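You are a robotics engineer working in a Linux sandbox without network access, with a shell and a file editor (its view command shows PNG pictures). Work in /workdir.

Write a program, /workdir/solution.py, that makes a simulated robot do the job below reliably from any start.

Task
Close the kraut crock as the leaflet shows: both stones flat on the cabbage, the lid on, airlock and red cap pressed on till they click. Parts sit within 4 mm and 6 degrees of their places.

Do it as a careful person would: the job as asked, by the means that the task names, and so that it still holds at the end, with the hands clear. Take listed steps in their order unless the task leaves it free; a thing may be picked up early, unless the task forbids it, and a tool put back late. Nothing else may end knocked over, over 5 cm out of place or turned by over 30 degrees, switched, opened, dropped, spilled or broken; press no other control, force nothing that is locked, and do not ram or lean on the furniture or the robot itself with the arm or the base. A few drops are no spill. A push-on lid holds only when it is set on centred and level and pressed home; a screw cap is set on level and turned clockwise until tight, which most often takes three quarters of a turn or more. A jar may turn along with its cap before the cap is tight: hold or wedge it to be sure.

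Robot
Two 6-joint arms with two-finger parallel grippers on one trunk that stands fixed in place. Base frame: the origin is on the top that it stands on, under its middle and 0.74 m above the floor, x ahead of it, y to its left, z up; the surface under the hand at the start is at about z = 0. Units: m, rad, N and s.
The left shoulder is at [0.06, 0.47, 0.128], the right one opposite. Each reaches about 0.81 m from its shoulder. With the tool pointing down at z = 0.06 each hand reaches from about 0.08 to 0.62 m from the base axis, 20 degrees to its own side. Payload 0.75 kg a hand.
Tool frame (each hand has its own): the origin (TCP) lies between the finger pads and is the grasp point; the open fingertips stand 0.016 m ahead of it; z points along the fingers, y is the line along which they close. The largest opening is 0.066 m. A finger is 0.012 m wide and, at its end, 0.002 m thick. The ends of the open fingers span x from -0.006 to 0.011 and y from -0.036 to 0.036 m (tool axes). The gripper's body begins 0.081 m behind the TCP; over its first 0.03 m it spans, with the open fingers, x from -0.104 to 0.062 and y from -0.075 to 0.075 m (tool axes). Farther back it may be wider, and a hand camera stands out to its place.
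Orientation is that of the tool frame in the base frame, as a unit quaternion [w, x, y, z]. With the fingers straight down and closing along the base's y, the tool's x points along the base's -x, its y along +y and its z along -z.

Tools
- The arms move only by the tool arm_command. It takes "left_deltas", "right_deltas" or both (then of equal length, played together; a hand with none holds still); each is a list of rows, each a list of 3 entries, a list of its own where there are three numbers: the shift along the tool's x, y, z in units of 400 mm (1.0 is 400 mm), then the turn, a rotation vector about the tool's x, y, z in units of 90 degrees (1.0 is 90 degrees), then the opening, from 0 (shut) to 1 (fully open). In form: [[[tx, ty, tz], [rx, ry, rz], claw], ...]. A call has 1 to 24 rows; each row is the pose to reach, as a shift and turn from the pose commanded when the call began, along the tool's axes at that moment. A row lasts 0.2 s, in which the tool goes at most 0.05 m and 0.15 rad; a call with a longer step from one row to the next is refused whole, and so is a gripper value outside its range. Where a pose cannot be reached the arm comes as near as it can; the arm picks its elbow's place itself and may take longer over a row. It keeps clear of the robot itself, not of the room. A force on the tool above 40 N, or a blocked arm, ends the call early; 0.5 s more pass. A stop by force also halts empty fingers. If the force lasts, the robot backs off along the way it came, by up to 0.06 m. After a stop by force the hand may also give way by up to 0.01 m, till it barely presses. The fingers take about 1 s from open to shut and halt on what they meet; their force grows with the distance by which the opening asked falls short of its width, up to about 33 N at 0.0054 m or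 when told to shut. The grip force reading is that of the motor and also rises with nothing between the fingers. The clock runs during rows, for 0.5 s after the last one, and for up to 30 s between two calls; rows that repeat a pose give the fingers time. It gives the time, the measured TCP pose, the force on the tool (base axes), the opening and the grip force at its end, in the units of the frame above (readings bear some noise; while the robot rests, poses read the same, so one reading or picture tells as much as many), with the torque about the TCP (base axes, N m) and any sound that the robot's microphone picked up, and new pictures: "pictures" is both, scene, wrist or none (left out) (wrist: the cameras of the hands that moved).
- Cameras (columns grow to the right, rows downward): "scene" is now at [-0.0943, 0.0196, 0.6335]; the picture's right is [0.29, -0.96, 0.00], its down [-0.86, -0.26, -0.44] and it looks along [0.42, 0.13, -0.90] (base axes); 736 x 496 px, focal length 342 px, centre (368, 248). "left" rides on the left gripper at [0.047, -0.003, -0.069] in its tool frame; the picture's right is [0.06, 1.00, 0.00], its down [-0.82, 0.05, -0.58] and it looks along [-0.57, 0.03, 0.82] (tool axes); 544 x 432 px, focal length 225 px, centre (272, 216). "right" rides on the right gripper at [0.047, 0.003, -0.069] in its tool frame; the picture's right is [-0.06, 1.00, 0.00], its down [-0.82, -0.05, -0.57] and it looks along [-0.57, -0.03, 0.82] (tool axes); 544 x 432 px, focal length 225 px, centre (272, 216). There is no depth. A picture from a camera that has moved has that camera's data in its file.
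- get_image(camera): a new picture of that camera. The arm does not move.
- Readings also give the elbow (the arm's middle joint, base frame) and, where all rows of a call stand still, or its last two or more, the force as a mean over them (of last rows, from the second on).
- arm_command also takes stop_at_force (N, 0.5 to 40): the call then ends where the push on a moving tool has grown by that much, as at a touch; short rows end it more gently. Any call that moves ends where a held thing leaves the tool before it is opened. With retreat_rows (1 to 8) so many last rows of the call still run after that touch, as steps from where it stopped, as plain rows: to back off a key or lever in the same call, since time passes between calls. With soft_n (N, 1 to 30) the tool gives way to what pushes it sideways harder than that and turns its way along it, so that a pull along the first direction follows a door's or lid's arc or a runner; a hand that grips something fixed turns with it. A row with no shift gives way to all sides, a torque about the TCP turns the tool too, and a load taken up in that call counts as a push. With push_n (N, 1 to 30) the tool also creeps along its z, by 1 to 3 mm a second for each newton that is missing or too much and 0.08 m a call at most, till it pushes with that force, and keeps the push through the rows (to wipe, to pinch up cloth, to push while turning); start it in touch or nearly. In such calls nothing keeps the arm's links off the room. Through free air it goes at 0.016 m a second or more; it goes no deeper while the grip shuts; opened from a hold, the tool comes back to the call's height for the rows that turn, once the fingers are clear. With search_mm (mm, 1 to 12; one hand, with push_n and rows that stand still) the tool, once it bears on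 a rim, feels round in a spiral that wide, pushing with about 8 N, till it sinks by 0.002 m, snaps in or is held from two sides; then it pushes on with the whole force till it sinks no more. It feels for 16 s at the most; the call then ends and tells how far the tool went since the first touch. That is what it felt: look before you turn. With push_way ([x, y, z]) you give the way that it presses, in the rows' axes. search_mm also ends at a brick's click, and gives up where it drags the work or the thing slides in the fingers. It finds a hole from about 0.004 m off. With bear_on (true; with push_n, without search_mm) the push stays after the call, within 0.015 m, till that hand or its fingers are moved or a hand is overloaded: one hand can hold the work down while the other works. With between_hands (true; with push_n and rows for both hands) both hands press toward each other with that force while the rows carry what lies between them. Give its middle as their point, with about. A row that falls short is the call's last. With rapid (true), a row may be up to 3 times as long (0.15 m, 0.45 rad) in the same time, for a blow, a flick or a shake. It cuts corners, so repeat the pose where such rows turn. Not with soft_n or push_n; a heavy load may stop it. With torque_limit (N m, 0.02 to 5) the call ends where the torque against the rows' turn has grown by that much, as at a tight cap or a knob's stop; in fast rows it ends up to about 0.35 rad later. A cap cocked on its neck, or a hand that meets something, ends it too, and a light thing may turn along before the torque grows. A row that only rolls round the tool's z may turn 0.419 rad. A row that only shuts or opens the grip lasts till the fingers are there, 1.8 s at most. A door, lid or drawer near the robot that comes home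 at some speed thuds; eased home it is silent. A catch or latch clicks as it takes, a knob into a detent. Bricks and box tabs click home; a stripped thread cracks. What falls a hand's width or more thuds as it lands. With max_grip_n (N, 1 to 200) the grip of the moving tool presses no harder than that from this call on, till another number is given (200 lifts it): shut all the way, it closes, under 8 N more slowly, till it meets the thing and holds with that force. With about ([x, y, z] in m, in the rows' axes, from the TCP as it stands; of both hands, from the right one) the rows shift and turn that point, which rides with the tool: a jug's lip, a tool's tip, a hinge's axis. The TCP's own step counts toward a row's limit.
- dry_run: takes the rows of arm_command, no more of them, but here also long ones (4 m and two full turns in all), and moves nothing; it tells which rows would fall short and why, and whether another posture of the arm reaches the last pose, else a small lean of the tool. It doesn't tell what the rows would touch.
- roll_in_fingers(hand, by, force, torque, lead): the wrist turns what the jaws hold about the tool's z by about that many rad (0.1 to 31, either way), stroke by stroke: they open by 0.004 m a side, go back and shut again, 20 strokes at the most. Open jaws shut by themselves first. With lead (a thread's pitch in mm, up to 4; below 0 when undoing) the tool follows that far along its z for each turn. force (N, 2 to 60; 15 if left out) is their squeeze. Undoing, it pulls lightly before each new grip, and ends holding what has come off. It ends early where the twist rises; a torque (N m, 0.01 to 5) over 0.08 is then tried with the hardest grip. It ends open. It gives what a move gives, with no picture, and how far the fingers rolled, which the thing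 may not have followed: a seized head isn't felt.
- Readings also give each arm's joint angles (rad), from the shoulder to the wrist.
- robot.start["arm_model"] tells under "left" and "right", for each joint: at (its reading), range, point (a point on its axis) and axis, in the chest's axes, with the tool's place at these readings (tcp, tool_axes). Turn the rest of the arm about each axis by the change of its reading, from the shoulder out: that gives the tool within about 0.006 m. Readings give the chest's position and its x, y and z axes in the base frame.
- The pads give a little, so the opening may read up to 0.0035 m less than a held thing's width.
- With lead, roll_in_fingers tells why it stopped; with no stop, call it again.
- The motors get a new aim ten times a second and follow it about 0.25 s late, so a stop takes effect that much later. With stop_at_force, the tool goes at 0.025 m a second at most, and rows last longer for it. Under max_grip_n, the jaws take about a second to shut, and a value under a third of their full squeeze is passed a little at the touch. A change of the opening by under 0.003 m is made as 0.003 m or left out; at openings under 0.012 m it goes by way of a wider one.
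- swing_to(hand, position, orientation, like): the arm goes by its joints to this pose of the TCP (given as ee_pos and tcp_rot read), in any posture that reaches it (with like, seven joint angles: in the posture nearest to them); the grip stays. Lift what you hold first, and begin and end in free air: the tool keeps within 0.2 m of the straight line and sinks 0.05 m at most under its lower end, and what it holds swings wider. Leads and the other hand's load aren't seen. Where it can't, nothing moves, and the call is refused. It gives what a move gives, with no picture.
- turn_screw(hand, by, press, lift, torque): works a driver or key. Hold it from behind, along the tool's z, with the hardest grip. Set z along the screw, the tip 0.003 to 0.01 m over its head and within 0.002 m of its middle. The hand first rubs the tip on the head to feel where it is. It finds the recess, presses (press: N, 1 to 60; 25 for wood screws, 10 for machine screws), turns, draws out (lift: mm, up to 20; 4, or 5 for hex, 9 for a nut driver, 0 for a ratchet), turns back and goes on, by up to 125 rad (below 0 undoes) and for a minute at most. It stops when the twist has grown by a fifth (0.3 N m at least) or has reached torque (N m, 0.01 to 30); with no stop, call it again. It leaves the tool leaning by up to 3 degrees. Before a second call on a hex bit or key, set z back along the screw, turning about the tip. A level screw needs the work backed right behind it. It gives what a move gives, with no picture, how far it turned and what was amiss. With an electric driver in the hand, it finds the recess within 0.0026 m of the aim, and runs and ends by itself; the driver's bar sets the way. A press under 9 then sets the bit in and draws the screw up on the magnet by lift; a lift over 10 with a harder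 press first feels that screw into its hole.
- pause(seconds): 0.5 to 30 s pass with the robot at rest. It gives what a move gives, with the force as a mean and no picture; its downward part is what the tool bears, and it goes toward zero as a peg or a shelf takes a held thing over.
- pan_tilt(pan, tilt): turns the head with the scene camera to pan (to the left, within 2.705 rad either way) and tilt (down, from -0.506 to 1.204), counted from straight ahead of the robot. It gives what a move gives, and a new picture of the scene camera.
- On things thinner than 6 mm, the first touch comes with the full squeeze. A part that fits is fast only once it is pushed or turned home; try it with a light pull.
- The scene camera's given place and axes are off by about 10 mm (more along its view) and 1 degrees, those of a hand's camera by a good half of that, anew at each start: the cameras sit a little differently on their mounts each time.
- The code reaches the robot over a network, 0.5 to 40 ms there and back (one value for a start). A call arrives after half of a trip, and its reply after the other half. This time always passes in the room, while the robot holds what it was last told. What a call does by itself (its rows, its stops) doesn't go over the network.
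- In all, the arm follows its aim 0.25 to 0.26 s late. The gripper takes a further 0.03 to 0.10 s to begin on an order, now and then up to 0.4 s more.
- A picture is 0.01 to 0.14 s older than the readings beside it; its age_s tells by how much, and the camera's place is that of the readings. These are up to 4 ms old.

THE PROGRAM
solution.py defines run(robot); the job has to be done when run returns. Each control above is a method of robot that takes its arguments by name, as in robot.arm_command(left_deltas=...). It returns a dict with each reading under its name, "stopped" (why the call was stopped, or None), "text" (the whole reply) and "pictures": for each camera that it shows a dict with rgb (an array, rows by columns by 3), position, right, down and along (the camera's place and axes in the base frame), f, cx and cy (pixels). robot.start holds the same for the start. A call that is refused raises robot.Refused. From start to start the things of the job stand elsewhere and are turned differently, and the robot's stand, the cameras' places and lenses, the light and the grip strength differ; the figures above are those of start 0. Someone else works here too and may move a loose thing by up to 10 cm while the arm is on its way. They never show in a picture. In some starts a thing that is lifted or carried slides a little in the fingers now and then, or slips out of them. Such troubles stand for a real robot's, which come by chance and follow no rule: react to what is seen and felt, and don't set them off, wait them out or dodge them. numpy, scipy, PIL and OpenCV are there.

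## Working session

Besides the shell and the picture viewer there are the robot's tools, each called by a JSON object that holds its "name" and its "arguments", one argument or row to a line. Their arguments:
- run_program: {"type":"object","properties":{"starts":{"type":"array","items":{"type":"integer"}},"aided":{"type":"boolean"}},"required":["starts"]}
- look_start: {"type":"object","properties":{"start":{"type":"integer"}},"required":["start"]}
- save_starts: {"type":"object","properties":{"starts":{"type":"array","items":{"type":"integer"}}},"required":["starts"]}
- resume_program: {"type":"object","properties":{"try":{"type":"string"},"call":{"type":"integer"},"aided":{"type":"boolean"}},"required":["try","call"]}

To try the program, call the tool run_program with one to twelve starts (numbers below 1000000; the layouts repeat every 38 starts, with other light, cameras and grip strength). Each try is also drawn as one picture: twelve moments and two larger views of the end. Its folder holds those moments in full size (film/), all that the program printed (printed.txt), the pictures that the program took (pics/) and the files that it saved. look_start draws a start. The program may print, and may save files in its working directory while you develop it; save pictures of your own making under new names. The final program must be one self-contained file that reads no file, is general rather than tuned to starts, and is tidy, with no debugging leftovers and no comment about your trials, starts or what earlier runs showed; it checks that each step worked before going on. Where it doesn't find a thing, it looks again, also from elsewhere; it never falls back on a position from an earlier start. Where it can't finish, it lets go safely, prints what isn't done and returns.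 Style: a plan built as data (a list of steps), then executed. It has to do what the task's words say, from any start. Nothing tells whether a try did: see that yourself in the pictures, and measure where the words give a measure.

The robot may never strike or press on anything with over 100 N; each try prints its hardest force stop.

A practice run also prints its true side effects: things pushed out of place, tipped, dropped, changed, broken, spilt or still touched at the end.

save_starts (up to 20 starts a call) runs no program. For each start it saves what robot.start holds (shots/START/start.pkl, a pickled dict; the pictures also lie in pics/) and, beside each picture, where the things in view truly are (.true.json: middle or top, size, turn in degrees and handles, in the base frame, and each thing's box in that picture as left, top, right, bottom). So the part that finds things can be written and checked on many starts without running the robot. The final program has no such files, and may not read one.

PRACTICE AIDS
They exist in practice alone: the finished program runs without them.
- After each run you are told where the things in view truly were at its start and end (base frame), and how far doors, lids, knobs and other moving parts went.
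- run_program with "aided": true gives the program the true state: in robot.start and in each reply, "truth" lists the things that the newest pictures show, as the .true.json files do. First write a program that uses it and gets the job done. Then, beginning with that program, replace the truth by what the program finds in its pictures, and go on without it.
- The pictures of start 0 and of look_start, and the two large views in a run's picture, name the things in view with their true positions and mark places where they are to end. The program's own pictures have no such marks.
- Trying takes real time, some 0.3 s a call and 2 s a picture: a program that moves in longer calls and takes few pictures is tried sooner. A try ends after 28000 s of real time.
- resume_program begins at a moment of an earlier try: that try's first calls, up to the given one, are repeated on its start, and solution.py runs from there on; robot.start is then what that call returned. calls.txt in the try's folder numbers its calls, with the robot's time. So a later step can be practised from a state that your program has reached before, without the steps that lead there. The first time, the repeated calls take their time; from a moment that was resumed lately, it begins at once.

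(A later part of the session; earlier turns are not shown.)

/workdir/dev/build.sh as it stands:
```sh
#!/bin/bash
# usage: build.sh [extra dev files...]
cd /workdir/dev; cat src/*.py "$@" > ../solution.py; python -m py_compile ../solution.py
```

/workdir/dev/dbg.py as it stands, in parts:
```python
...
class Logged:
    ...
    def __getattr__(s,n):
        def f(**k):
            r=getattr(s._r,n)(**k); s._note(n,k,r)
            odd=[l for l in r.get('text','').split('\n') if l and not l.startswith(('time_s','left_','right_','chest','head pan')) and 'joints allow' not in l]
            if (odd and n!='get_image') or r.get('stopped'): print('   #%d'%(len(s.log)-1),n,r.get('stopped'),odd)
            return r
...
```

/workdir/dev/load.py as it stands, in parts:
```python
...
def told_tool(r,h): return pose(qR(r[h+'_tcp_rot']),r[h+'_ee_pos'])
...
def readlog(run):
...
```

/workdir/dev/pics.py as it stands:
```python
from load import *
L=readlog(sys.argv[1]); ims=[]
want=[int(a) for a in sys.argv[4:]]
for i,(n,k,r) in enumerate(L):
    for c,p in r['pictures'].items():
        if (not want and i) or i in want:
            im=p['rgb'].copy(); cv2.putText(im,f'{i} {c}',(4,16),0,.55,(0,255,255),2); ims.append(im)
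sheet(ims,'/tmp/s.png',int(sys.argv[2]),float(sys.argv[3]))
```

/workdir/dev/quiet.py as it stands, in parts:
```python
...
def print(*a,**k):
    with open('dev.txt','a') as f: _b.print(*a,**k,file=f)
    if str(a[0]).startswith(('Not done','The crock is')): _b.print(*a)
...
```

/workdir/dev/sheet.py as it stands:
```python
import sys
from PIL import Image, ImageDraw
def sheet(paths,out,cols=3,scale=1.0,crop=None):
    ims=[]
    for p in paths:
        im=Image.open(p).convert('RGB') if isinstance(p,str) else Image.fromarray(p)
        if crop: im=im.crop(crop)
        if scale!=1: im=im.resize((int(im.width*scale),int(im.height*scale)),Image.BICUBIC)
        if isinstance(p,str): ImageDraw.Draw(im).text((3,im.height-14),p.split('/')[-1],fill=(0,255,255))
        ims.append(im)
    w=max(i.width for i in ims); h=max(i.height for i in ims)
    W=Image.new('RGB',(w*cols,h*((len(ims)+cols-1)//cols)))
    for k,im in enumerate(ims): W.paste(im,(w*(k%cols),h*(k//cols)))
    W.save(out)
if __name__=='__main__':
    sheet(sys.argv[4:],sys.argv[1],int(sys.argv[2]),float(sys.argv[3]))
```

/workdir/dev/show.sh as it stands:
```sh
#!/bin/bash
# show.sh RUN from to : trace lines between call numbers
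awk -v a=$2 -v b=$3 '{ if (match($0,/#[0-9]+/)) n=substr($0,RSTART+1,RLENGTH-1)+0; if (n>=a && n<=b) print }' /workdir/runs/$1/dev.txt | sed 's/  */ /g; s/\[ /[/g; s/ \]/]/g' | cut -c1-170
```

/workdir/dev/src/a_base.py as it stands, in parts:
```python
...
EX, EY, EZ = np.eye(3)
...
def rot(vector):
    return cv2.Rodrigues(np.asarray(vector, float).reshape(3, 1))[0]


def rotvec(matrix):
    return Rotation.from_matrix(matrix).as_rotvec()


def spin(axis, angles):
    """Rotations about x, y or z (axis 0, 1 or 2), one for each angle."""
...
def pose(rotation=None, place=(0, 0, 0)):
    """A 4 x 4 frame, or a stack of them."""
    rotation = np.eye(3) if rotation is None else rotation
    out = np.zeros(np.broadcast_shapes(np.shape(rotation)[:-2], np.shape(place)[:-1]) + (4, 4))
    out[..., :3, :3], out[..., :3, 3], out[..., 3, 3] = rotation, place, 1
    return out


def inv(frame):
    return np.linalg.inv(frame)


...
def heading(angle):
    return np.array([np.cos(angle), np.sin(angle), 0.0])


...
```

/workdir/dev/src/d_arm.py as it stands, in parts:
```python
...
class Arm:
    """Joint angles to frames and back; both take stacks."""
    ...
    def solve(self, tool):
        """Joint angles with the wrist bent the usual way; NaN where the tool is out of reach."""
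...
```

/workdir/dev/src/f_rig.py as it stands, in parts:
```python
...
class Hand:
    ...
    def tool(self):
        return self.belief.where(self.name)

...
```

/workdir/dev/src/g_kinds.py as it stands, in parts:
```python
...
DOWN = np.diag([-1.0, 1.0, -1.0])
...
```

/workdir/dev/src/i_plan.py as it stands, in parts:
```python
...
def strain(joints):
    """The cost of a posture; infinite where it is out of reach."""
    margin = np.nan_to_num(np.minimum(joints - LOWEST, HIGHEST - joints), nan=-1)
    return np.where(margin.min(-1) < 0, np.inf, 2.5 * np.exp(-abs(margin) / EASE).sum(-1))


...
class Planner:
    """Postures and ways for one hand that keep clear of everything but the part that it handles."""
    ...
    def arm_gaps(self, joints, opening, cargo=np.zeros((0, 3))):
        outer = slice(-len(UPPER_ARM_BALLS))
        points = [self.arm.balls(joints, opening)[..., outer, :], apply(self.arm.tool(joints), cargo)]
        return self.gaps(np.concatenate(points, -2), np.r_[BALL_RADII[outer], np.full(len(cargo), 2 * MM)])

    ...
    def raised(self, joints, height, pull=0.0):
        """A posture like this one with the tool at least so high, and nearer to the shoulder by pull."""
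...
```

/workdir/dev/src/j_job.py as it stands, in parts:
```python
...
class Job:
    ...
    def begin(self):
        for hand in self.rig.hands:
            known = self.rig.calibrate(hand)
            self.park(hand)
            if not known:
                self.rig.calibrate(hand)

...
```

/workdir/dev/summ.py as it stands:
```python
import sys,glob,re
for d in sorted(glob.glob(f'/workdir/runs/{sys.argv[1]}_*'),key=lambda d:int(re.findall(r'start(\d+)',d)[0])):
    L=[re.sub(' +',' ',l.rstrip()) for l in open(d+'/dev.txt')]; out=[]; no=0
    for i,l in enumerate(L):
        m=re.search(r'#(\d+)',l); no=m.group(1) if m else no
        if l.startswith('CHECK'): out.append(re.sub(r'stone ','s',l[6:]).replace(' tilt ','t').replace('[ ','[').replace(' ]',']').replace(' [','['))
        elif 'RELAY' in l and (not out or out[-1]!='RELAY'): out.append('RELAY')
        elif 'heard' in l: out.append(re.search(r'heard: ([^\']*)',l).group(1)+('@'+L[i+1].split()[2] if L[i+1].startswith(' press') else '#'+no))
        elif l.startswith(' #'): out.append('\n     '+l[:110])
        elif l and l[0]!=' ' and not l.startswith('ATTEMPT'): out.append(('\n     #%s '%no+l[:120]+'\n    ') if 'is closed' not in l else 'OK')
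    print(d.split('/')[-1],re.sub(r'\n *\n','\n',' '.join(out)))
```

{"name": "run_program", "arguments": {
  "starts": [0,1,2,3,4,5,6,7,8,10,13,14],
  "aided": true
}}

```text
start 0: the program ran to its end; ended at 257 s after 161 calls; force stops 0; side effects: none; picture: runs/014_start0/film.png
truly, at the start (base frame, m): kraut crock middle [0.352, 0.06, 0.063], turned 107.0 degrees; weight stone middle [0.283, 0.25, 0.017], turned -168.0 degrees; weight stone middle [0.26, 0.419, 0.017], turned -109.0 degrees; crock lid middle [0.272, -0.157, 0.02], turned -69.0 degrees; airlock middle [0.107, -0.252, 0.016], turned -172.0 degrees; airlock cap middle [0.026, -0.097, 0.007], turned 143.0 degrees; kraut crock leaflet middle [0.58, 0.198, 0.133], turned -84.0 degrees; drilled block middle [0.255, -0.31, 0.014], turned -85.0 degrees
truly, at the end (base frame, m): kraut crock middle [0.352, 0.06, 0.063], turned 107.0 degrees; crock lid middle [0.351, 0.059, 0.137], turned -83.0 degrees; airlock middle [0.351, 0.059, 0.174], turned -166.0 degrees; airlock cap middle [0.351, 0.059, 0.209], turned 37.0 degrees; drilled block middle [0.255, -0.31, 0.014], turned -85.0 degrees; kraut crock leaflet middle [0.58, 0.198, 0.133], turned -84.0 degrees
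The crock is closed.

start 1: the program ran to its end; ended at 338 s after 212 calls; force stops 0; side effects: none; picture: runs/014_start1/film.png
truly, at the start (base frame, m): kraut crock middle [0.342, 0.0, 0.063], turned -70.0 degrees; weight stone middle [0.144, 0.059, 0.017], turned -151.0 degrees; weight stone middle [0.245, 0.228, 0.017], turned -30.0 degrees; crock lid middle [0.19, -0.332, 0.02], turned 96.0 degrees; airlock middle [0.325, -0.16, 0.016], turned -29.0 degrees; airlock cap middle [0.107, -0.06, 0.007], turned 44.0 degrees; kraut crock leaflet middle [0.63, -0.151, 0.133], turned -85.0 degrees
truly, at the end (base frame, m): kraut crock middle [0.342, 0.0, 0.063], turned -70.0 degrees; weight stone middle [0.367, -0.025, 0.089], turned -135.0 degrees; weight stone middle [0.317, 0.026, 0.089], turned 44.0 degrees; crock lid middle [0.341, -0.002, 0.137], turned -98.0 degrees; airlock middle [0.341, -0.002, 0.174], turned 169.0 degrees; airlock cap middle [0.341, -0.002, 0.209], turned -61.0 degrees; drilled block middle [0.27, -0.483, 0.014], turned -94.0 degrees
The crock is closed.

start 2: the program ran to its end; ended at 702 s after 478 calls; force stops 1, the hardest at 40 N; side effects: none; picture: runs/014_start2/film.png
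truly, at the start (base frame, m): kraut crock middle [0.28, 0.017, 0.063], turned 178.0 degrees; weight stone middle [0.374, 0.223, 0.017], turned 75.0 degrees; weight stone middle [0.19, 0.304, 0.017], turned 145.0 degrees; crock lid middle [0.238, -0.224, 0.02], turned -35.0 degrees; airlock middle [0.381, -0.47, 0.016], turned 107.0 degrees; airlock cap middle [0.164, -0.384, 0.007], turned 4.0 degrees; kraut crock leaflet middle [0.612, 0.099, 0.133], turned -80.0 degrees; drilled block middle [0.343, -0.383, 0.014], turned -86.0 degrees
truly, at the end (base frame, m): kraut crock middle [0.28, 0.017, 0.063], turned 178.0 degrees; crock lid middle [0.28, 0.015, 0.137], turned 25.0 degrees; airlock middle [0.28, 0.015, 0.174], turned -103.0 degrees; airlock cap middle [0.277, 0.013, 0.219], turned 32.0 degrees; drilled block middle [0.343, -0.383, 0.014], turned -86.0 degrees
Not done: cap

start 3: the program ran to its end; ended at 97 s after 71 calls; force stops 0; side effects: none; picture: runs/014_start3/film.png
truly, at the start (base frame, m): kraut crock middle [0.427, -0.036, 0.063], turned -67.0 degrees; weight stone middle [0.115, 0.011, 0.017], turned -95.0 degrees; weight stone middle [0.408, 0.346, 0.017], turned 101.0 degrees; crock lid middle [0.165, -0.287, 0.02], turned 21.0 degrees; airlock middle [0.32, -0.209, 0.016], turned -18.0 degrees; airlock cap middle [0.34, -0.312, 0.007], turned 42.0 degrees; kraut crock leaflet middle [0.654, -0.016, 0.133], turned -89.0 degrees; drilled block middle [0.348, -0.443, 0.014], turned -84.0 degrees
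truly, at the end (base frame, m): kraut crock middle [0.427, -0.036, 0.063], turned -67.0 degrees; weight stone middle [0.115, 0.011, 0.017], turned -95.0 degrees; weight stone middle [0.433, -0.001, 0.089], turned -15.0 degrees; crock lid middle [0.165, -0.287, 0.02], turned 21.0 degrees; airlock middle [0.32, -0.209, 0.016], turned -18.0 degrees; airlock cap middle [0.34, -0.312, 0.007], turned 42.0 degrees; drilled block middle [0.348, -0.443, 0.014], turned -84.0 degrees
Not done: stone 2, lid, airlock, cap

start 4: the program ran to its end; ended at 283 s after 183 calls; force stops 0; side effects: none; picture: runs/014_start4/film.png
truly, at the start (base frame, m): kraut crock middle [0.329, 0.035, 0.063], turned -86.0 degrees; weight stone middle [0.106, 0.005, 0.017], turned -92.0 degrees; weight stone middle [0.16, 0.229, 0.017], turned 148.0 degrees; crock lid middle [0.316, -0.2, 0.02], turned -173.0 degrees; airlock middle [0.07, -0.166, 0.016], turned -121.0 degrees; airlock cap middle [0.099, -0.309, 0.007], turned -115.0 degrees; kraut crock leaflet middle [0.583, 0.038, 0.133], turned -91.0 degrees; drilled block middle [0.25, -0.36, 0.014], turned -95.0 degrees
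truly, at the end (base frame, m): kraut crock middle [0.329, 0.035, 0.063], turned -86.0 degrees; weight stone middle [0.359, 0.05, 0.089], turned -61.0 degrees; weight stone middle [0.298, 0.018, 0.089], turned 119.0 degrees; crock lid middle [0.328, 0.033, 0.137], turned -53.0 degrees; airlock middle [0.328, 0.033, 0.174], turned -168.0 degrees; airlock cap middle [0.328, 0.033, 0.209], turned -10.0 degrees; drilled block middle [0.25, -0.36, 0.014], turned -95.0 degrees
The crock is closed.

start 5: the program ran to its end; ended at 322 s after 207 calls; force stops 0; side effects: none; picture: runs/014_start5/film.png
truly, at the start (base frame, m): kraut crock middle [0.271, 0.089, 0.063], turned -104.0 degrees; weight stone middle [0.349, 0.24, 0.017], turned -11.0 degrees; weight stone middle [0.311, 0.386, 0.017], turned 8.0 degrees; crock lid middle [0.202, -0.11, 0.02], turned 4.0 degrees; airlock middle [0.17, -0.36, 0.016], turned 107.0 degrees; airlock cap middle [0.361, -0.129, 0.007], turned -88.0 degrees; drilled block middle [0.284, -0.278, 0.014], turned -91.0 degrees; kraut crock leaflet middle [0.639, 0.024, 0.133], turned -84.0 degrees
truly, at the end (base frame, m): kraut crock middle [0.271, 0.089, 0.063], turned -104.0 degrees; crock lid middle [0.272, 0.09, 0.137], turned -12.0 degrees; airlock middle [0.17, -0.36, 0.016], turned 107.0 degrees; airlock cap middle [0.361, -0.129, 0.007], turned -88.0 degrees; drilled block middle [0.284, -0.278, 0.014], turned -91.0 degrees
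Not done: airlock, cap

start 6: the program ran to its end; ended at 250 s after 159 calls; force stops 0; side effects: none; picture: runs/014_start6/film.png
truly, at the start (base frame, m): kraut crock middle [0.321, 0.103, 0.063], turned 3.0 degrees; weight stone middle [0.107, 0.188, 0.017], turned 35.0 degrees; weight stone middle [0.327, 0.476, 0.017], turned 10.0 degrees; crock lid middle [0.209, -0.122, 0.02], turned -83.0 degrees; airlock middle [0.128, -0.334, 0.016], turned -59.0 degrees; airlock cap middle [0.201, -0.307, 0.007], turned 103.0 degrees; drilled block middle [0.268, -0.281, 0.014], turned -89.0 degrees; kraut crock leaflet middle [0.566, 0.098, 0.133], turned -86.0 degrees
truly, at the end (base frame, m): kraut crock middle [0.321, 0.103, 0.063], turned 3.0 degrees; crock lid middle [0.321, 0.102, 0.137], turned -36.0 degrees; airlock middle [0.321, 0.102, 0.174], turned -151.0 degrees; airlock cap middle [0.321, 0.102, 0.209], turned -168.0 degrees; drilled block middle [0.268, -0.281, 0.014], turned -89.0 degrees
The crock is closed.

start 7: the program ran to its end; ended at 520 s after 282 calls; force stops 0; side effects: none; picture: runs/014_start7/film.png
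truly, at the start (base frame, m): kraut crock middle [0.346, -0.01, 0.063], turned -79.0 degrees; weight stone middle [0.081, 0.135, 0.017], turned 121.0 degrees; weight stone middle [0.369, 0.173, 0.017], turned -179.0 degrees; crock lid middle [0.312, -0.259, 0.02], turned 158.0 degrees; airlock middle [0.036, -0.265, 0.016], turned -13.0 degrees; airlock cap middle [0.113, -0.137, 0.007], turned 78.0 degrees; kraut crock leaflet middle [0.599, 0.0, 0.133], turned -89.0 degrees; drilled block middle [0.293, -0.439, 0.014], turned -87.0 degrees
truly, at the end (base frame, m): kraut crock middle [0.346, -0.01, 0.063], turned -79.0 degrees; weight stone middle [0.317, -0.017, 0.089], turned 104.0 degrees; weight stone middle [0.381, 0.0, 0.089], turned -75.0 degrees; crock lid middle [0.312, -0.259, 0.02], turned 158.0 degrees; airlock middle [0.036, -0.265, 0.016], turned -13.0 degrees; airlock cap middle [0.113, -0.137, 0.007], turned 78.0 degrees; drilled block middle [0.293, -0.439, 0.014], turned -87.0 degrees
Not done: stone 2, lid, airlock, cap

start 8: the program ran to its end; ended at 259 s after 158 calls; force stops 0; side effects: none; picture: runs/014_start8/film.png
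truly, at the start (base frame, m): kraut crock middle [0.267, -0.045, 0.063], turned -86.0 degrees; weight stone middle [0.327, 0.178, 0.017], turned 110.0 degrees; weight stone middle [0.175, 0.158, 0.017], turned 109.0 degrees; crock lid middle [0.238, -0.247, 0.02], turned 101.0 degrees; airlock middle [0.474, -0.362, 0.016], turned -82.0 degrees; airlock cap middle [0.123, -0.068, 0.007], turned 61.0 degrees; drilled block middle [0.31, -0.425, 0.014], turned -83.0 degrees; kraut crock leaflet middle [0.62, -0.121, 0.133], turned -85.0 degrees
truly, at the end (base frame, m): kraut crock middle [0.267, -0.045, 0.063], turned -86.0 degrees; weight stone middle [0.301, -0.054, 0.089], turned -105.0 degrees; weight stone middle [0.233, -0.036, 0.089], turned 74.0 degrees; crock lid middle [0.269, -0.046, 0.137], turned 74.0 degrees; airlock middle [0.269, -0.046, 0.174], turned -46.0 degrees; airlock cap middle [0.269, -0.046, 0.209], turned 90.0 degrees; drilled block middle [0.31, -0.425, 0.014], turned -83.0 degrees
The crock is closed.

start 10: the program ran to its end; ended at 601 s after 376 calls; force stops 0; side effects: kraut cap is still touched; picture: runs/014_start10/film.png
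truly, at the start (base frame, m): kraut crock middle [0.272, -0.054, 0.063], turned -174.0 degrees; weight stone middle [0.433, 0.142, 0.017], turned -15.0 degrees; weight stone middle [0.257, 0.291, 0.017], turned -53.0 degrees; crock lid middle [0.423, -0.263, 0.02], turned -106.0 degrees; airlock middle [0.158, -0.228, 0.016], turned -125.0 degrees; airlock cap middle [0.083, -0.251, 0.007], turned 82.0 degrees; drilled block middle [0.312, -0.431, 0.014], turned -90.0 degrees; kraut crock leaflet middle [0.657, -0.102, 0.133], turned -95.0 degrees
truly, at the end (base frame, m): kraut crock middle [0.272, -0.054, 0.063], turned -174.0 degrees; weight stone middle [0.294, -0.028, 0.089], turned -45.0 degrees; weight stone middle [0.246, -0.079, 0.089], turned 135.0 degrees; crock lid middle [0.271, -0.472, 0.199], turned -84.0 degrees; airlock middle [0.274, -0.471, 0.237], turned -91.0 degrees; airlock cap middle [0.276, -0.471, 0.271], turned 75.0 degrees; drilled block middle [0.312, -0.431, 0.014], turned -90.0 degrees
Not done: cap

start 13: the program ran to its end; ended at 302 s after 216 calls; force stops 0; side effects: none; picture: runs/014_start13/film.png
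truly, at the start (base frame, m): kraut crock middle [0.204, 0.035, 0.063], turned -172.0 degrees; weight stone middle [0.116, 0.25, 0.017], turned -123.0 degrees; weight stone middle [0.297, 0.468, 0.017], turned 146.0 degrees; crock lid middle [0.404, 0.025, 0.02], turned -91.0 degrees; airlock middle [0.467, -0.351, 0.016], turned -130.0 degrees; airlock cap middle [0.255, -0.107, 0.007], turned 39.0 degrees; kraut crock leaflet middle [0.608, 0.216, 0.133], turned -92.0 degrees; drilled block middle [0.379, -0.292, 0.014], turned -123.0 degrees
truly, at the end (base frame, m): kraut crock middle [0.204, 0.035, 0.063], turned -172.0 degrees; crock lid middle [0.205, 0.033, 0.137], turned -80.0 degrees; airlock middle [0.205, 0.033, 0.174], turned -4.0 degrees; airlock cap middle [0.205, 0.033, 0.209], turned -20.0 degrees; drilled block middle [0.379, -0.292, 0.014], turned -123.0 degrees
The crock is closed.

start 14: the program ran to its end; ended at 274 s after 167 calls; force stops 0; side effects: none; picture: runs/014_start14/film.png
truly, at the start (base frame, m): kraut crock middle [0.334, -0.109, 0.063], turned -158.0 degrees; weight stone middle [0.15, 0.105, 0.017], turned -56.0 degrees; weight stone middle [0.197, 0.33, 0.017], turned -24.0 degrees; crock lid middle [0.117, -0.274, 0.02], turned 18.0 degrees; airlock middle [0.256, -0.297, 0.016], turned -91.0 degrees; airlock cap middle [0.471, -0.31, 0.007], turned 119.0 degrees; kraut crock leaflet middle [0.581, 0.077, 0.133], turned -68.0 degrees; drilled block middle [0.345, -0.418, 0.014], turned -84.0 degrees
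truly, at the end (base frame, m): kraut crock middle [0.334, -0.109, 0.063], turned -158.0 degrees; weight stone middle [0.183, -0.028, 0.017], turned -150.0 degrees; weight stone middle [0.297, -0.109, 0.089], turned 89.0 degrees; crock lid middle [0.117, -0.274, 0.02], turned 18.0 degrees; airlock middle [0.256, -0.297, 0.016], turned -91.0 degrees; airlock cap middle [0.471, -0.31, 0.007], turned 119.0 degrees; drilled block middle [0.345, -0.418, 0.014], turned -84.0 degrees
Not done: stone 2, lid, airlock, cap
```

```bash
cd /workdir/dev; python summ.py 014 | awk '{k=$0; sub(/#[0-9]+/,"",k); if (k!=p) print; p=k}'
```

```text
014_start0 s1[-2.1 -1.1 -0.7]t0.9 s2[0.1 -0.8 0.1]t0.9 lid[-0.6 0.3 0.9]t0.2 RELAY snap@15 airlock[1. 0.4 -0.5]t1.1 snap@12 cap[0.1 -0.3 -1.6]t0.5 OK
014_start1 s1[0.7 0.8 0.9]t1.0 RELAY s2[0.6 1.1 0.1]t1.1 RELAY lid[-1.3 -0.1 0.8]t0.5 RELAY snap@18 airlock[-1.4 -0.5 -0.4]t0.4 cap[0. -0.4 -0.6]t0.5 snap@24 cap[0. -0.4 -1.3]t0.7 OK
014_start2 s1[-0.5 -1.5 0.4]t1.3 s2[-1.8 0.7 -0.2]t0.3 
      #77 arm_command stopped in row 5 (left hand): the arm was blocked; the commanded pose is now the measured one 
     #77 lid: the left hand was stopped: stopped in row 5 (left hand): the arm was blocked; the commanded pose is now the measure
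      #78 swing_to None ['stops so far: 1'] 
      #79 arm_command None ['stops so far: 1'] 
      #80 swing_to None ['stops so far: 1'] 
      #82 arm_command stopped in row 5 (left hand): the force on the tool passed its limit at 40 N (the readings ar 
     #82 lid: the left hand was stopped: stopped in row 5 (left hand): the force on the tool passed its limit at 40 N (the readin
      #83 swing_to None ['stops so far: 2, the hardest at 40 N'] 
      #84 arm_command None ['stops so far: 2, the hardest at 40 N'] 
      #85 swing_to None ['stops so far: 2, the hardest at 40 N'] 
      #87 arm_command stopped in row 5 (left hand): the arm was blocked; the commanded pose is now the measured one 
     #87 lid: the left hand was stopped: stopped in row 5 (left hand): the arm was blocked; the commanded pose is now the measure
      #88 swing_to None ['stops so far: 3, the hardest at 40 N'] 
      #89 arm_command None ['stops so far: 3, the hardest at 40 N'] 
      #90 swing_to None ['stops so far: 3, the hardest at 40 N'] 
      #92 arm_command None ['stops so far: 3, the hardest at 40 N'] 
      #104 arm_command None ['stops so far: 3, the hardest at 40 N'] lid[-1. -0.3 0.6]t0.5 RELAY 
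      #108 arm_command None ['stops so far: 3, the hardest at 40 N'] 
     #112 airlock: the airlock is not seen where it should be
      #113 swing_to None ['stops so far: 3, the hardest at 40 N'] 
      #115 arm_command None ['stops so far: 3, the hardest at 40 N'] 
      #143 arm_command None ['stops so far: 3, the hardest at 40 N'] snap@15 
      #145 arm_command None ['stops so far: 3, the hardest at 40 N'] 
      #147 arm_command None ['stops so far: 3, the hardest at 40 N'] airlock[0.5 1. -0.5]t1.1 RELAY 
      #150 arm_command None ['stops so far: 3, the hardest at 40 N'] RELAY 
      #152 arm_command None ['stops so far: 3, the hardest at 40 N'] 
      #159 arm_command None ['stops so far: 3, the hardest at 40 N'] thud#161 
     #161 cap: the right hand was stopped: stopped in row 9 (right hand): the held thing left the tool; the commanded pose is now 
      #162 swing_to None ['stops so far: 3, the hardest at 40 N'] 
      #164 arm_command None ['stops so far: 3, the hardest at 40 N'] 
      #196 arm_command None ['stops so far: 3, the hardest at 40 N'] cap[3.7 0.6 8.4]t0.4 
     #197 cap: the cap does not sit right
      #198 swing_to None ['stops so far: 3, the hardest at 40 N'] 
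      #201 arm_command None ['stops so far: 3, the hardest at 40 N'] 
      #227 arm_command None ['stops so far: 3, the hardest at 40 N'] cap[2.1 1.1 9.3]t0.8 
      #229 arm_command None ['stops so far: 3, the hardest at 40 N'] 
      #242 arm_command None ['stops so far: 3, the hardest at 40 N'] cap[3.3 1.8 9.5]t1.1 
     #243 cap: the cap does not sit right
      #244 swing_to None ['stops so far: 3, the hardest at 40 N'] 
      #247 arm_command None ['stops so far: 3, the hardest at 40 N'] 
      #273 arm_command None ['stops so far: 3, the hardest at 40 N'] cap[0.4 -0.7 9.6]t0.1 
      #275 arm_command None ['stops so far: 3, the hardest at 40 N'] 
      #288 arm_command None ['stops so far: 3, the hardest at 40 N'] cap[1.7 0.1 9.5]t0.7 
     #289 cap: the cap does not sit right
      #290 swing_to None ['stops so far: 3, the hardest at 40 N'] 
      #293 arm_command None ['stops so far: 3, the hardest at 40 N'] 
      #317 arm_command None ['stops so far: 3, the hardest at 40 N'] cap[1. 0.1 9.4]t0.3 
      #319 arm_command None ['stops so far: 3, the hardest at 40 N'] 
      #332 arm_command None ['stops so far: 3, the hardest at 40 N'] cap[2.7 0.2 9.6]t0.6 
     #333 cap: the cap does not sit right
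      #334 swing_to None ['stops so far: 3, the hardest at 40 N'] 
      #337 arm_command None ['stops so far: 3, the hardest at 40 N'] 
      #365 arm_command None ['stops so far: 3, the hardest at 40 N'] cap[1.1 -0.1 9.5]t0.4 
      #367 arm_command None ['stops so far: 3, the hardest at 40 N'] 
      #380 arm_command None ['stops so far: 3, the hardest at 40 N'] cap[2.1 1.1 9.6]t0.5 
     #381 cap: the cap does not sit right
      #382 swing_to None ['stops so far: 3, the hardest at 40 N'] 
      #385 arm_command None ['stops so far: 3, the hardest at 40 N'] 
      #413 arm_command None ['stops so far: 3, the hardest at 40 N'] cap[0.3 1.1 9.1]t0.2 
      #415 arm_command None ['stops so far: 3, the hardest at 40 N'] 
      #428 arm_command None ['stops so far: 3, the hardest at 40 N'] cap[1.5 1.6 9.1]t0.4 
     #429 cap: the cap does not sit right
      #430 swing_to None ['stops so far: 3, the hardest at 40 N'] 
      #433 arm_command None ['stops so far: 3, the hardest at 40 N'] 
      #459 arm_command None ['stops so far: 3, the hardest at 40 N'] cap[1.8 -0.5 9.]t0.2 
      #461 arm_command None ['stops so far: 3, the hardest at 40 N'] 
      #474 arm_command None ['stops so far: 3, the hardest at 40 N'] cap[2.7 -0.4 9.]t0.4 
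     #475 cap: the cap does not sit right
      #476 swing_to None ['stops so far: 3, the hardest at 40 N'] 
      #478 arm_command None ['stops so far: 3, the hardest at 40 N'] 
     #478 Not done: cap
    
014_start3 s1[0.1 0.9 0.2]t0.7 
     #41 stone 2: no hand can bring the stone 2 to its seat
     #71 Not done: stone 2, lid, airlock, cap
    
014_start4 s1[-0.4 -0.4 -0.3]t1.0 s2[-0.5 -2. -0.2]t0.5 RELAY 
     #77 lid: the lid is not seen where it should be
     lid[-1.2 -0. 1.4]t0.6 snap@15 airlock[-0.7 -1.5 -0.3]t0.6 snap@15 cap[0.9 -1. -2.2]t0.4 OK
014_start5 s1[1.6 -0.1 -0.8]t0.4 
     #42 stone 2: the stone 2 is not seen where it should be
     s2[0.8 -0.8 -0.2]t0.5 lid[-0.3 0.7 0.2]t0.4 RELAY 
      #112 arm_command None ["right hand out of reach, approached as far as the arm can: row 5 (row 5: the arm woul 
      #114 arm_command None ["right hand out of reach, approached as far as the arm can: row 3 (row 3: the arm woul 
     #114 airlock: the right arm fell short
      #124 arm_command None ["right hand out of reach, approached as far as the arm can: row 2 (row 2: the arm woul 
     #124 airlock: the right arm fell short
      #134 arm_command None ["right hand out of reach, approached as far as the arm can: row 2 (row 2: the arm woul 
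     #134 airlock: the right arm fell short
      #144 arm_command None ["right hand out of reach, approached as far as the arm can: row 3 (row 3: the arm woul 
     #144 airlock: the right arm fell short
     RELAY 
      #155 arm_command None ["right hand out of reach, approached as far as the arm can: row 3 (row 3: the arm woul 
     #155 airlock: the right arm fell short
     RELAY 
      #169 arm_command None ["right hand out of reach, approached as far as the arm can: row 3 (row 3: the arm woul 
     #169 airlock: the right arm fell short
     RELAY 
      #181 arm_command None ["right hand out of reach, approached as far as the arm can: row 5 (row 5: the arm woul 
      #183 arm_command None ["right hand out of reach, approached as far as the arm can: row 2 (row 2: the arm woul 
      #187 arm_command None ["right hand out of reach, approached as far as the arm can: row 1 (row 1: the arm woul 
      #189 arm_command None ["right hand out of reach, approached as far as the arm can: row 2 (row 2: the arm woul 
     #189 airlock: the right arm fell short
     RELAY 
      #201 arm_command None ["right hand out of reach, approached as far as the arm can: row 2 (row 2: the arm woul 
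     #201 airlock: the right arm fell short
     #207 Not done: airlock, cap
    
014_start6 s1[1. -0.3 -0.3]t0.7 s2[-0.7 -0.9 -1.2]t0.7 lid[-0.3 -1.5 0.7]t0.1 RELAY snap@15 airlock[1.2 -0. -0.5]t1.0 snap@15 cap[0.8 -1.1 -1.9]t0.3 OK
014_start7 
     #10 stone 1: the stone 1 is not seen where it should be
     s1[0.7 -1.4 -1.1]t0.8 
      #67 arm_command stopped in row 6 (left hand): the held thing left the tool; the commanded pose is now the mea 
     #67 stone 2: the left hand was stopped: stopped in row 6 (left hand): the held thing left the tool; the commanded pose is no
     #100 stone 2: not found: stone 2
     #280 Not done: stone 2, lid, airlock, cap
    
014_start8 s1[-0.5 -0.7 -0.1]t0.7 s2[0.1 -1.9 -0.2]t0.5 RELAY lid[-1.4 0.7 1.6]t0.6 snap@15 airlock[-1.2 0.4 -0.5]t1.4 snap@12 cap[-1. -0.3 -2.2]t0.6 OK
014_start10 s1[-1.1 0.1 -0.3]t0.5 s2[-2.5 0.1 0.6]t1.2 RELAY lid[-0.9 1.4 0.6]t0.7 RELAY snap@18 airlock[0.1 1.9 -1.2]t0.7 snap@15 cap[-1. -0. -1.5]t5.5 
     #224 cap: the cap does not sit right
     #249 cap: the right hand does not get to its place
     #270 cap: not found: airlock
     #376 Not done: cap
    
014_start13 s1[-0.3 -0.5 0.]t0.3 s2[-0.8 0.9 -0.5]t0.5 
     #95 lid: the left hand does not get to its place
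     lid[-0.9 0. 0.8]t0.2 RELAY 
     #143 airlock: the airlock is not seen where it should be
     snap@22 airlock[-0.4 1.1 -0.3]t0.8 snap@15 cap[-0.4 -0.8 -2.3]t0.0 OK
014_start14 s1[-2. -0.4 0.1]t0.1 
     #33 stone 2: no hand can bring the stone 2 to its seat
     RELAY 
     #161 stone 2: no hand can bring the stone 2 to its seat
     #167 Not done: stone 2, lid, airlock, cap
    
```

```bash
cd /workdir/dev; sed -i "s/'chest','head pan'))/'chest','head pan','stops so far'))/" dbg.py; sed -i "s/elif l.startswith(' #'):/elif l.startswith(' #') and \"None ['stops so\" not in l:/" summ.py; ./show.sh 014_start2 72 93 | grep -v "stops so"; grep -h "out of reach" ../runs/014_start5/dev.txt | head -3; ./show.sh 014_start5 107 114 | grep -v see; cat ../runs/014_start2/calls.txt | sed -n 74,80p | cut -c1-200; ls ../runs/014_start2
```

```text
 move #72 l [240.5 -217.1 39.5] miss [0.3 0.6 -0.3 0.1 -0.1 0.3] F [-1.8 7.5 0.7] o59.7
 see #73 l lid True q0.86 sh0.70 sur [0 0] [0.2 -0.1 0.5 -0. 0. 0.1] true [238 -224 20] t0 err [3.1 3. -0.5]
 grip #74 0.0 -> 39.1 33.2
 move #75 l [240.4 -216.6 79.7] miss [-1.3 0.1 -4.8 0.5 0.4 -0.2] F [0.3 -2. -6.2] o39.1
 see #76 l lid True q0.83 sh0.58 sur [0 0] [0. -0.1 0. -0.1 -0. -0.] true [237 -224 55] t0 err [2.9 3.2 -0.4]
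lid: the left hand was stopped: stopped in row 5 (left hand): the arm was blocked; the commanded pose is now the measured one
 move #79 l [232.1 -195.8 83.8] miss [-0.2 -0.2 1. -0.1 -0.2 -0.2] F [-2.5 8.4 -4.3] o39.1
ATTEMPT lid #80 t 128.7 cpu 24
 see #81 s crock True q0.65 sh0.41 sur [3 3] [-0.6 -0.1 1.9 0.8 -0.5 0.3] true [280 17 63] t0 err [2.8 1.4 -0.5]
 see #81 s leaflet True q0.89 sh1.00 sur [19 19] [-0.2 -0.6 -0.6 -2.7 0.6 -0.1] at [618.3 102.8 133.]
 see #81 s cap True q0.88 sh1.00 sur [0 0] [1.9 0.9 4.2 1.1 -0.5 0.3] true [164 -384 7] t0 err [4.5 4.8 0.]
 see #81 s airlock True q0.72 sh1.00 sur [1 1] [1.5 0. 2.6 -0.3 -1.5 -0.3] true [381 -470 16] t90 err [4.3 3.5 0.]
 see #81 s block True q0.90 sh1.00 sur [0 0] [0.3 0. 0.1 0.5 0.1 0.1] true [343 -383 14] t0 err [4.3 4.1 0.]
 choose lid left tool z [0.07, -0.52, -0.85] 
 #82 arm_command stopped in row 5 (left hand): the force on the tool passed its limit at 40 N (the readings are from after the stop); the commanded pose is now the measur
lid: the left hand was stopped: stopped in row 5 (left hand): the force on the tool passed its limit at 40 N (the readings are from after the stop); the commanded pose is
 move #84 l [226. -171.8 92.6] miss [-1. -0.7 -0.2 -0.4 0.2 -0.2] F [-2. 7.5 -5.6] o39.1
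ATTEMPT lid #85 t 134.2 cpu 25
 see #86 s crock True q0.62 sh0.35 sur [3 3] [-0.8 0.2 2.1 0.7 -0.6 0.4] true [280 17 63] t0 err [3. 1.6 -0.5]
 see #86 s leaflet True q0.89 sh1.00 sur [19 19] [-0.3 -0.6 -0.7 -2.6 0.6 -0.1] at [618.4 103. 133.]
 see #86 s cap True q0.88 sh1.00 sur [0 0] [1.6 0.8 3.5 1. -0.5 0.3] true [164 -384 7] t0 err [4.8 5.1 0.]
 see #86 s airlock True q0.72 sh1.00 sur [1 1] [1.5 -0. 2.5 -0.3 -1.6 -0.2] true [381 -470 16] t90 err [4.7 3.8 0.]
 see #86 s block True q0.90 sh1.00 sur [0 0] [0.2 -0. 0.1 0.5 0.1 0.1] true [343 -383 14] t0 err [4.6 4.3 0.]
 choose lid left tool z [0.04, -0.41, -0.91] 
lid: the left hand was stopped: stopped in row 5 (left hand): the arm was blocked; the commanded pose is now the measured one
 move #89 l [218.5 -150.7 123.3] miss [-0.3 0.7 4.6 -1.9 -0.4 0.2] F [1.2 -4.1 -5.8] o39.1
ATTEMPT lid #90 t 139.7 cpu 26
 see #91 s crock True q0.66 sh0.40 sur [2 2] [0.3 -0.1 1.6 0.9 -0.2 0.1] true [280 17 63] t0 err [3.1 1.7 -0.5]
 see #91 s leaflet True q0.89 sh0.93 sur [19 19] [-0.3 -0.6 -0.9 -2.6 0.7 -0.1] at [618.7 103.4 133.]
 see #91 s cap True q0.87 sh1.00 sur [0 0] [1.6 0.9 3.5 1. -0.4 0.3] true [164 -384 7] t0 err [5.2 5.4 0.]
 see #91 s airlock True q0.72 sh1.00 sur [1 1] [1.4 -0. 2.5 -0.3 -1.4 -0.1] true [381 -470 16] t90 err [5.2 4.1 0.]
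 see #91 s block True q0.90 sh1.00 sur [0 0] [0.2 -0. 0.2 0.6 0.1 0.1] true [343 -383 14] t0 err [4.9 4.6 0.]
 choose lid left tool z [0.01, -0.34, -0.94] 
 travel #93 l [279.5 20.8 193.9] [1.32, 0.23, 1.54, -0.64, 1.08, 1.21] miss [3. -8. 7. -3. -5. 11.]
   #112 arm_command None ["right hand out of reach, approached as far as the arm can: row 5 (row 5: the arm would meet the robot's body; short by 0.006 m and 0.0 rad)"]
   #114 arm_command None ["right hand out of reach, approached as far as the arm can: row 3 (row 3: the arm would meet the robot's body; short by 0.004 m and 0.0 rad)"]
   #124 arm_command None ["right hand out of reach, approached as far as the arm can: row 2 (row 2: the arm would meet the robot's body; short by 0.004 m and 0.0 rad)"]
CHECK lid [-0.3 0.7 0.2] tilt 0.4
ATTEMPT airlock #107 t 161.0 cpu 26
 choose airlock right tool z [-0.24, 0.19, -0.95] RELAY [189. -182.9 16.]
 travel #109 l [280.5 470.5 282.5] [0.01, -0.44, 1.82, -0.06, 1.75, 0.09] miss [15. -8. 17. -0. -12. 18.]
 travel #110 r [194.3 -390.5 171.] [0.22, -0.56, 2.31, 0.24, 1.59, 1.48] miss [2. -1. 4. 1. -4. 1.]
 choose airlock right tool z [-0.24, 0.2, -0.95] 
 #112 arm_command None ["right hand out of reach, approached as far as the arm can: row 5 (row 5: the arm would meet the robot's body; short by 0.006 m and 0.0 rad)"]
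 travel #112 r [186.1 -390.4 92.9] [0.21, -0.49, 2.54, 0.26, 1.27, 1.43] miss [-2. 17. 12. -3. -32. -6.]
 #114 arm_command None ["right hand out of reach, approached as far as the arm can: row 3 (row 3: the arm would meet the robot's body; short by 0.004 m and 0.0 rad)"]
airlock: the right arm fell short
74 121.7 s arm_command
75 123.5 s arm_command
76 123.5 s get_image
77 125.7 s arm_command
78 126.4 s swing_to
79 128.0 s arm_command
80 128.7 s swing_to
calls.txt
dev.txt
film
film.png
log000.pkl
log001.pkl
log002.pkl
log003.pkl
log004.pkl
log005.pkl
log006.pkl
log007.pkl
pics
printed.txt
solution.py
```

```bash
cd /workdir/dev; cat > t24.py <<'E'
from load import *
L=readlog(sys.argv[1]); i=int(sys.argv[2]); n,k,r=L[i]; h='left' if 'left_deltas' in k else 'right'
A=Arm([.06,.47*(1 if h=='left' else -1),.128]); j=i-1
while h+'_ee_pos' not in L[j][2]: j-=1
T=told_tool(L[j][2],h); print(T[:3,3],L[j][2][h+'_joint angles'])
for t,w,o in k[h+'_deltas'][:9]:
    F=T@pose(rot(np.array(w)*np.pi/2),np.array(t)*.4); print(F[:3,3],A.solve(F))
print(r['text'][:900])
E
python t24.py 014_start2 77;  python t24.py 014_start2 87 | head -22; python pics.py 014_start2 2 .8 81 86
```

```text
[ 0.24  -0.214  0.074] [1.29, 1.0, 0.0, 0.604, 0.112, 0.876, -0.143]
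[ 0.238 -0.21   0.074] [ 1.289  0.989  0.615  0.115  0.898 -0.141]
[ 0.237 -0.207  0.092] [ 1.289  0.96   0.611  0.114  0.931 -0.138]
[ 0.235 -0.201  0.12 ] [ 1.289  0.915  0.604  0.111  0.982 -0.133]
[ 0.233 -0.194  0.147] [ 1.289  0.871  0.597  0.109  1.032 -0.128]
[ 0.23  -0.186  0.174] [ 1.289  0.827  0.59   0.107  1.083 -0.124]
[ 0.228 -0.176  0.2  ] [ 1.289  0.784  0.584  0.105  1.133 -0.119]
[ 0.225 -0.165  0.225] [ 1.288  0.74   0.577  0.103  1.183 -0.114]
[ 0.221 -0.154  0.25 ] [ 1.288  0.696  0.571  0.102  1.234 -0.11 ]
[ 0.218 -0.141  0.275] [ 1.288  0.653  0.564  0.1    1.284 -0.106]
time_s: 125.7
left_ee_pos: [0.2325, -0.1927, 0.053]
left_tcp_rot: [0.188, 0.617, 0.741, -0.187]
left_wrist_force: [-0.6, 0.5, -3.9]
left_moment: [-0.05, -0.04, 0.01]
left_opening: 0.0391
left_grasp_force: 32.5
left_joint angles: [1.288, 0.998, 0.0, 0.623, 0.113, 0.993, -0.136]
left_elbow: [0.1389, 0.1971, 0.2399]
right_ee_pos: [0.2796, -0.4689, 0.2792]
right_tcp_rot: [0.0, -0.002, 1.0, 0.002]
right_wrist_force: [-0.7, -0.5, -0.7]
right_moment: [0.04, -0.06, 0.01]
right_opening: 0.0659
right_grasp_force: 0.3
right_joint angles: [0.002, -0.445, 0.0, 1.833, 0.003, 1.756, 0.0]
right_elbow: [-0.0148, -0.47, 0.4239]
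left joints allow a turn about the tool's z of: [2.793, -3.142]
chest position: [-0.0001, 0.0, 0.1281]
chest axes: [[1.0, 0.0, 0.0], [0.0, 1.0, 0.0], [0.0, 0.0, 1.0]]
head pan, tilt: [-0.002, 1.0]
stops so far: 1
stopped in row 5 (left hand): the arm was blocked; the commanded pose
[ 0.224 -0.17   0.092] [1.29, 1.011, 0.0, 0.433, 0.103, 1.302, -0.106]
[ 0.223 -0.167  0.12 ] [ 1.289  0.951  0.46   0.107  1.308 -0.107]
[ 0.221 -0.161  0.139] [ 1.289  0.919  0.459  0.107  1.34  -0.104]
[ 0.219 -0.152  0.166] [ 1.289  0.871  0.457  0.106  1.389 -0.1  ]
[ 0.215 -0.141  0.193] [ 1.288  0.823  0.456  0.106  1.438 -0.096]
[ 0.212 -0.129  0.22 ] [ 1.288  0.775  0.455  0.106  1.487 -0.092]
[ 0.208 -0.115  0.245] [ 1.288  0.727  0.455  0.106  1.536 -0.088]
[ 0.204 -0.101  0.27 ] [ 1.288  0.679  0.454  0.105  1.584 -0.084]
[ 0.2   -0.085  0.294] [ 1.288  0.63   0.455  0.105  1.633 -0.08 ]
[ 0.195 -0.068  0.317] [ 1.288  0.582  0.455  0.105  1.681 -0.076]
time_s: 136.7
left_ee_pos: [0.218, -0.1477, 0.0842]
left_tcp_rot: [0.083, 0.631, 0.762, -0.118]
left_wrist_force: [-1.8, 7.0, -5.0]
left_moment: [-0.04, -0.07, 0.03]
left_opening: 0.0391
left_grasp_force: 33.1
left_joint angles: [1.29, 1.018, 0.0, 0.419, 0.101, 1.435, -0.096]
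left_elbow: [0.14, 0.1951, 0.2349]
right_ee_pos: [0.2796, -0.4689, 0.2792]
right_tcp_rot: [0.0, -0.002, 1.0, 0.002]
right_wrist_force: [-1.5, -0.4, -0.4]
```

View /tmp/s.png

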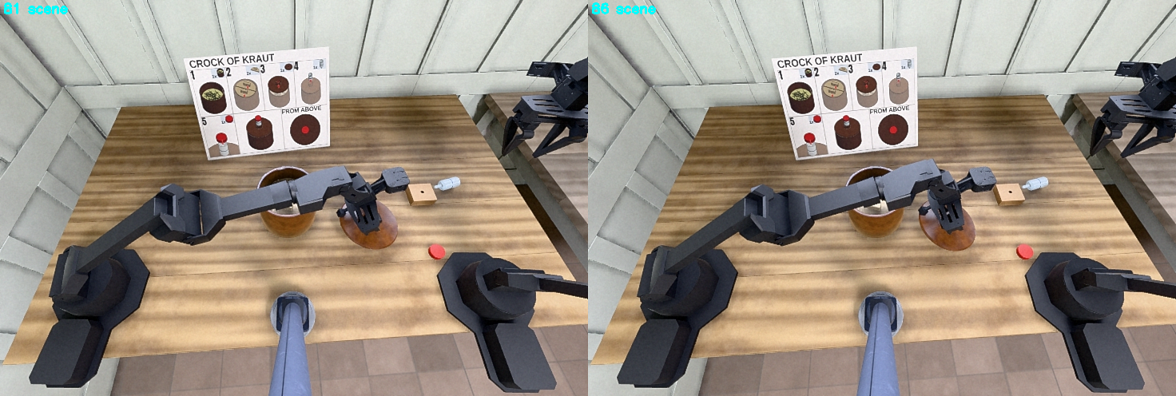

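```bash
cd /workdir/dev
cat > e6.py <<'E'
import pickle as _pk
def run(robot):
    job=Job(robot); job.begin(); h=job.rig.hands[1]; rng=np.random.default_rng(int(robot.start['left_ee_pos'][0]*1e4)); out=[]
    P=Planner(job.world,h)
    while len(out)<700:
        c=h.arm.shoulder*[1,1,0] if len(out)%3 else np.zeros(3)
        p=c+heading(rng.uniform(-.5,2.0) if len(out)%3 else rng.uniform(-2,.3))*rng.uniform(.06,.26)+EZ*rng.choice([.02,.02,.08,.16])
        T=pose(spin(2,rng.uniform(0,6.3))@spin(1,rng.uniform(-.55,.55))@spin(0,rng.uniform(-.2,.2))@DOWN,p); q=h.arm.solve(T)
        if not np.isfinite(strain(q)): continue
        g=P.arm_gaps(q,.066)[2:].min()
        if not -.015<g<.06: continue
        S=inv(h.arm.tool(h.aim)); qs=np.linspace(h.aim,P.raised(q,.28),4)[1:].tolist()+[q]
        rows=[[(s[:3,3]/.4).tolist(),(rotvec(s[:3,:3])*2/np.pi).tolist(),1] for s in S@h.arm.tool(np.array(qs))]
        try: out.append((q,robot.dry_run(right_deltas=rows)['text']))
        except robot.Refused as e: out.append((q,'REF '+str(e)))
    _pk.dump(out,open('dry.pkl','wb'))
E
./build.sh e6.py
```

```text
(no output)
```

{"name": "run_program", "arguments": {
  "starts": [0,1],
  "aided": true
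}}

```text
start 0: the program ran to its end; ended at 30 s after 704 calls; force stops 0; side effects: none; picture: runs/015_start0/film.png
truly, at the start (base frame, m): kraut crock middle [0.352, 0.06, 0.063], turned 107.0 degrees; weight stone middle [0.283, 0.25, 0.017], turned -168.0 degrees; weight stone middle [0.26, 0.419, 0.017], turned -109.0 degrees; crock lid middle [0.272, -0.157, 0.02], turned -69.0 degrees; airlock middle [0.107, -0.252, 0.016], turned -172.0 degrees; airlock cap middle [0.026, -0.097, 0.007], turned 143.0 degrees; kraut crock leaflet middle [0.58, 0.198, 0.133], turned -84.0 degrees; drilled block middle [0.255, -0.31, 0.014], turned -85.0 degrees
truly, at the end (base frame, m): kraut crock middle [0.352, 0.06, 0.063], turned 107.0 degrees; weight stone middle [0.283, 0.25, 0.017], turned -168.0 degrees; weight stone middle [0.26, 0.419, 0.017], turned -109.0 degrees; crock lid middle [0.272, -0.157, 0.02], turned -69.0 degrees; airlock middle [0.107, -0.252, 0.016], turned -172.0 degrees; airlock cap middle [0.026, -0.097, 0.007], turned 143.0 degrees; drilled block middle [0.255, -0.31, 0.014], turned -85.0 degrees; kraut crock leaflet middle [0.58, 0.198, 0.133], turned -84.0 degrees

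start 1: the program ran to its end; ended at 19 s after 704 calls; force stops 0; side effects: none; picture: runs/015_start1/film.png
truly, at the start (base frame, m): kraut crock middle [0.342, 0.0, 0.063], turned -70.0 degrees; weight stone middle [0.144, 0.059, 0.017], turned -151.0 degrees; weight stone middle [0.245, 0.228, 0.017], turned -30.0 degrees; crock lid middle [0.19, -0.332, 0.02], turned 96.0 degrees; airlock middle [0.325, -0.16, 0.016], turned -29.0 degrees; airlock cap middle [0.107, -0.06, 0.007], turned 44.0 degrees; kraut crock leaflet middle [0.63, -0.151, 0.133], turned -85.0 degrees
truly, at the end (base frame, m): kraut crock middle [0.342, 0.0, 0.063], turned -70.0 degrees; weight stone middle [0.144, 0.059, 0.017], turned -151.0 degrees; weight stone middle [0.245, 0.228, 0.017], turned -30.0 degrees; crock lid middle [0.19, -0.332, 0.02], turned 96.0 degrees; airlock middle [0.325, -0.16, 0.016], turned -29.0 degrees; airlock cap middle [0.107, -0.06, 0.007], turned 44.0 degrees; drilled block middle [0.27, -0.483, 0.014], turned -94.0 degrees
```

```bash
cd /workdir/dev; cat > t25.py <<'E'
from load import *
import re,collections
D=sum([pickle.load(open(f,'rb')) for f in glob.glob('../runs/015_*/dry.pkl')],[])
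print(collections.Counter(re.sub(r'0\.\d+','#',t)[:170] for q,t in D).most_common(6))
E
python t25.py; ./show.sh 014_start13 84 95 | cut -c1-140
```

```text
[('every row is in reach', 830), ("right hand would fall short: row 4 (row 4: the arm would meet the robot's body; short by # m and # rad; no clear posture reaches the last pose from here; it does with the", 182), ("right hand would fall short: row 4 (row 4: the arm would meet the robot's body; short by # m and # rad; no clear posture reaches the last pose from here)", 174), ('right hand would fall short: row 3, 4 (row 3: joint 6 at its end (1 is at the shoulder); short by # m and # rad; another posture of the arm reaches the last pose)', 86), ('right hand would fall short: row 3, 4 (row 3: joint 6 at its end (1 is at the shoulder); short by # m and # rad; no clear posture reaches the last pose from here; it does', 18), ('right hand would fall short: row 3, 4 (row 3: joint 6 at its end (1 is at the shoulder); short by # m and # rad; no clear posture reaches the last pose from here)', 12)]
 move #84 l [204.6 34.2 172.1] miss [-0.5 1. 1.6 -0. 0.2 -0.1] F [0.3 0. -2.5] o39.5
 see #85 l lid True q0.88 sh0.60 sur [0 0] [0. 0. -0. 0.1 -0.1 -0.1] true [205 36 152] t0 err [-1.5 0.3 0.1]
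 see #86 s lid True q0.71 sh0.51 sur [44 1] [0.7 2.5 -0.8 4.5 -0.3 0.2] true [205 36 152] t0 err [-5.4 -0.4 -1.]
 see #86 s crock True q0.83 sh0.18 sur [4 4] [-0.6 1.1 4.6 -1. -0.3 0.2] true [204 35 63] t0 err [0. 0.3 -0.5]
 move #87 l [210.3 35. 172.7] miss [-0.5 -0.1 -0.8 0.1 0.2 0.1] F [-1.2 4.4 -5.6] o39.5
 see #88 l lid True q0.86 sh0.60 sur [34 1] [2.3 1. -0.5 1.6 -3.3 -3.] true [208 36 150] t5 err [-0.7 -0.1 0.5]
 see #89 s lid True q0.77 sh0.57 sur [2 2] [0.4 0.4 -1.3 0.9 0.2 -0.2] true [208 36 150] t5 err [-1.2 -0.3 0.4]
 see #89 s crock True q0.72 sh0.38 sur [8 8] [-0.2 0.3 1.1 -1.6 -0.1 0.1] true [204 35 63] t0 err [0.2 0.4 -0.5]
 move #90 l [204.9 34.3 172.1] miss [-0.7 0.4 -0.1 -0.5 -0. -0.4] F [2.4 -5. -4.4] o39.5
 see #91 l lid True q0.88 sh0.60 sur [0 0] [0. 0. -0. 0.1 -0.1 -0.1] true [205 36 151] t1 err [-1.4 -0.4 -0.6]
 see #92 s lid True q0.77 sh0.51 sur [50 1] [0.2 1.4 -0.9 5.5 -0.8 0.1] true [205 36 151] t1 err [-4.6 -0.8 -1.1]
 see #92 s crock True q0.85 sh0.18 sur [3 3] [-0.2 1.2 5.1 -0.7 0.2 -0.2] true [204 35 63] t0 err [0.2 0.3 -0.5]
 move #93 l [210.2 34.9 172.1] miss [-0.1 -0.3 -0.4 0.2 0.1 -0.1] F [-2.3 3.9 -5.6] o39.5
 see #94 l lid True q0.86 sh0.60 sur [40 1] [1.2 0.6 -0. 1.5 -3.8 -4.2] true [208 35 150] t6 err [-0.7 0.5 0.3]
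 see #95 s lid True q0.76 sh0.59 sur [2 2] [-0.1 0.1 -0.8 0.9 -0.3 0.2] true [208 35 150] t6 err [-0.9 0.6 0.3]
 see #95 s crock True q0.72 sh0.36 sur [11 11] [-0.3 0.6 1.5 -1.9 -0.2 0.1] true [204 35 63] t0 err [0.4 0.5 -0.5]
lid: the left hand does not get to its place
```

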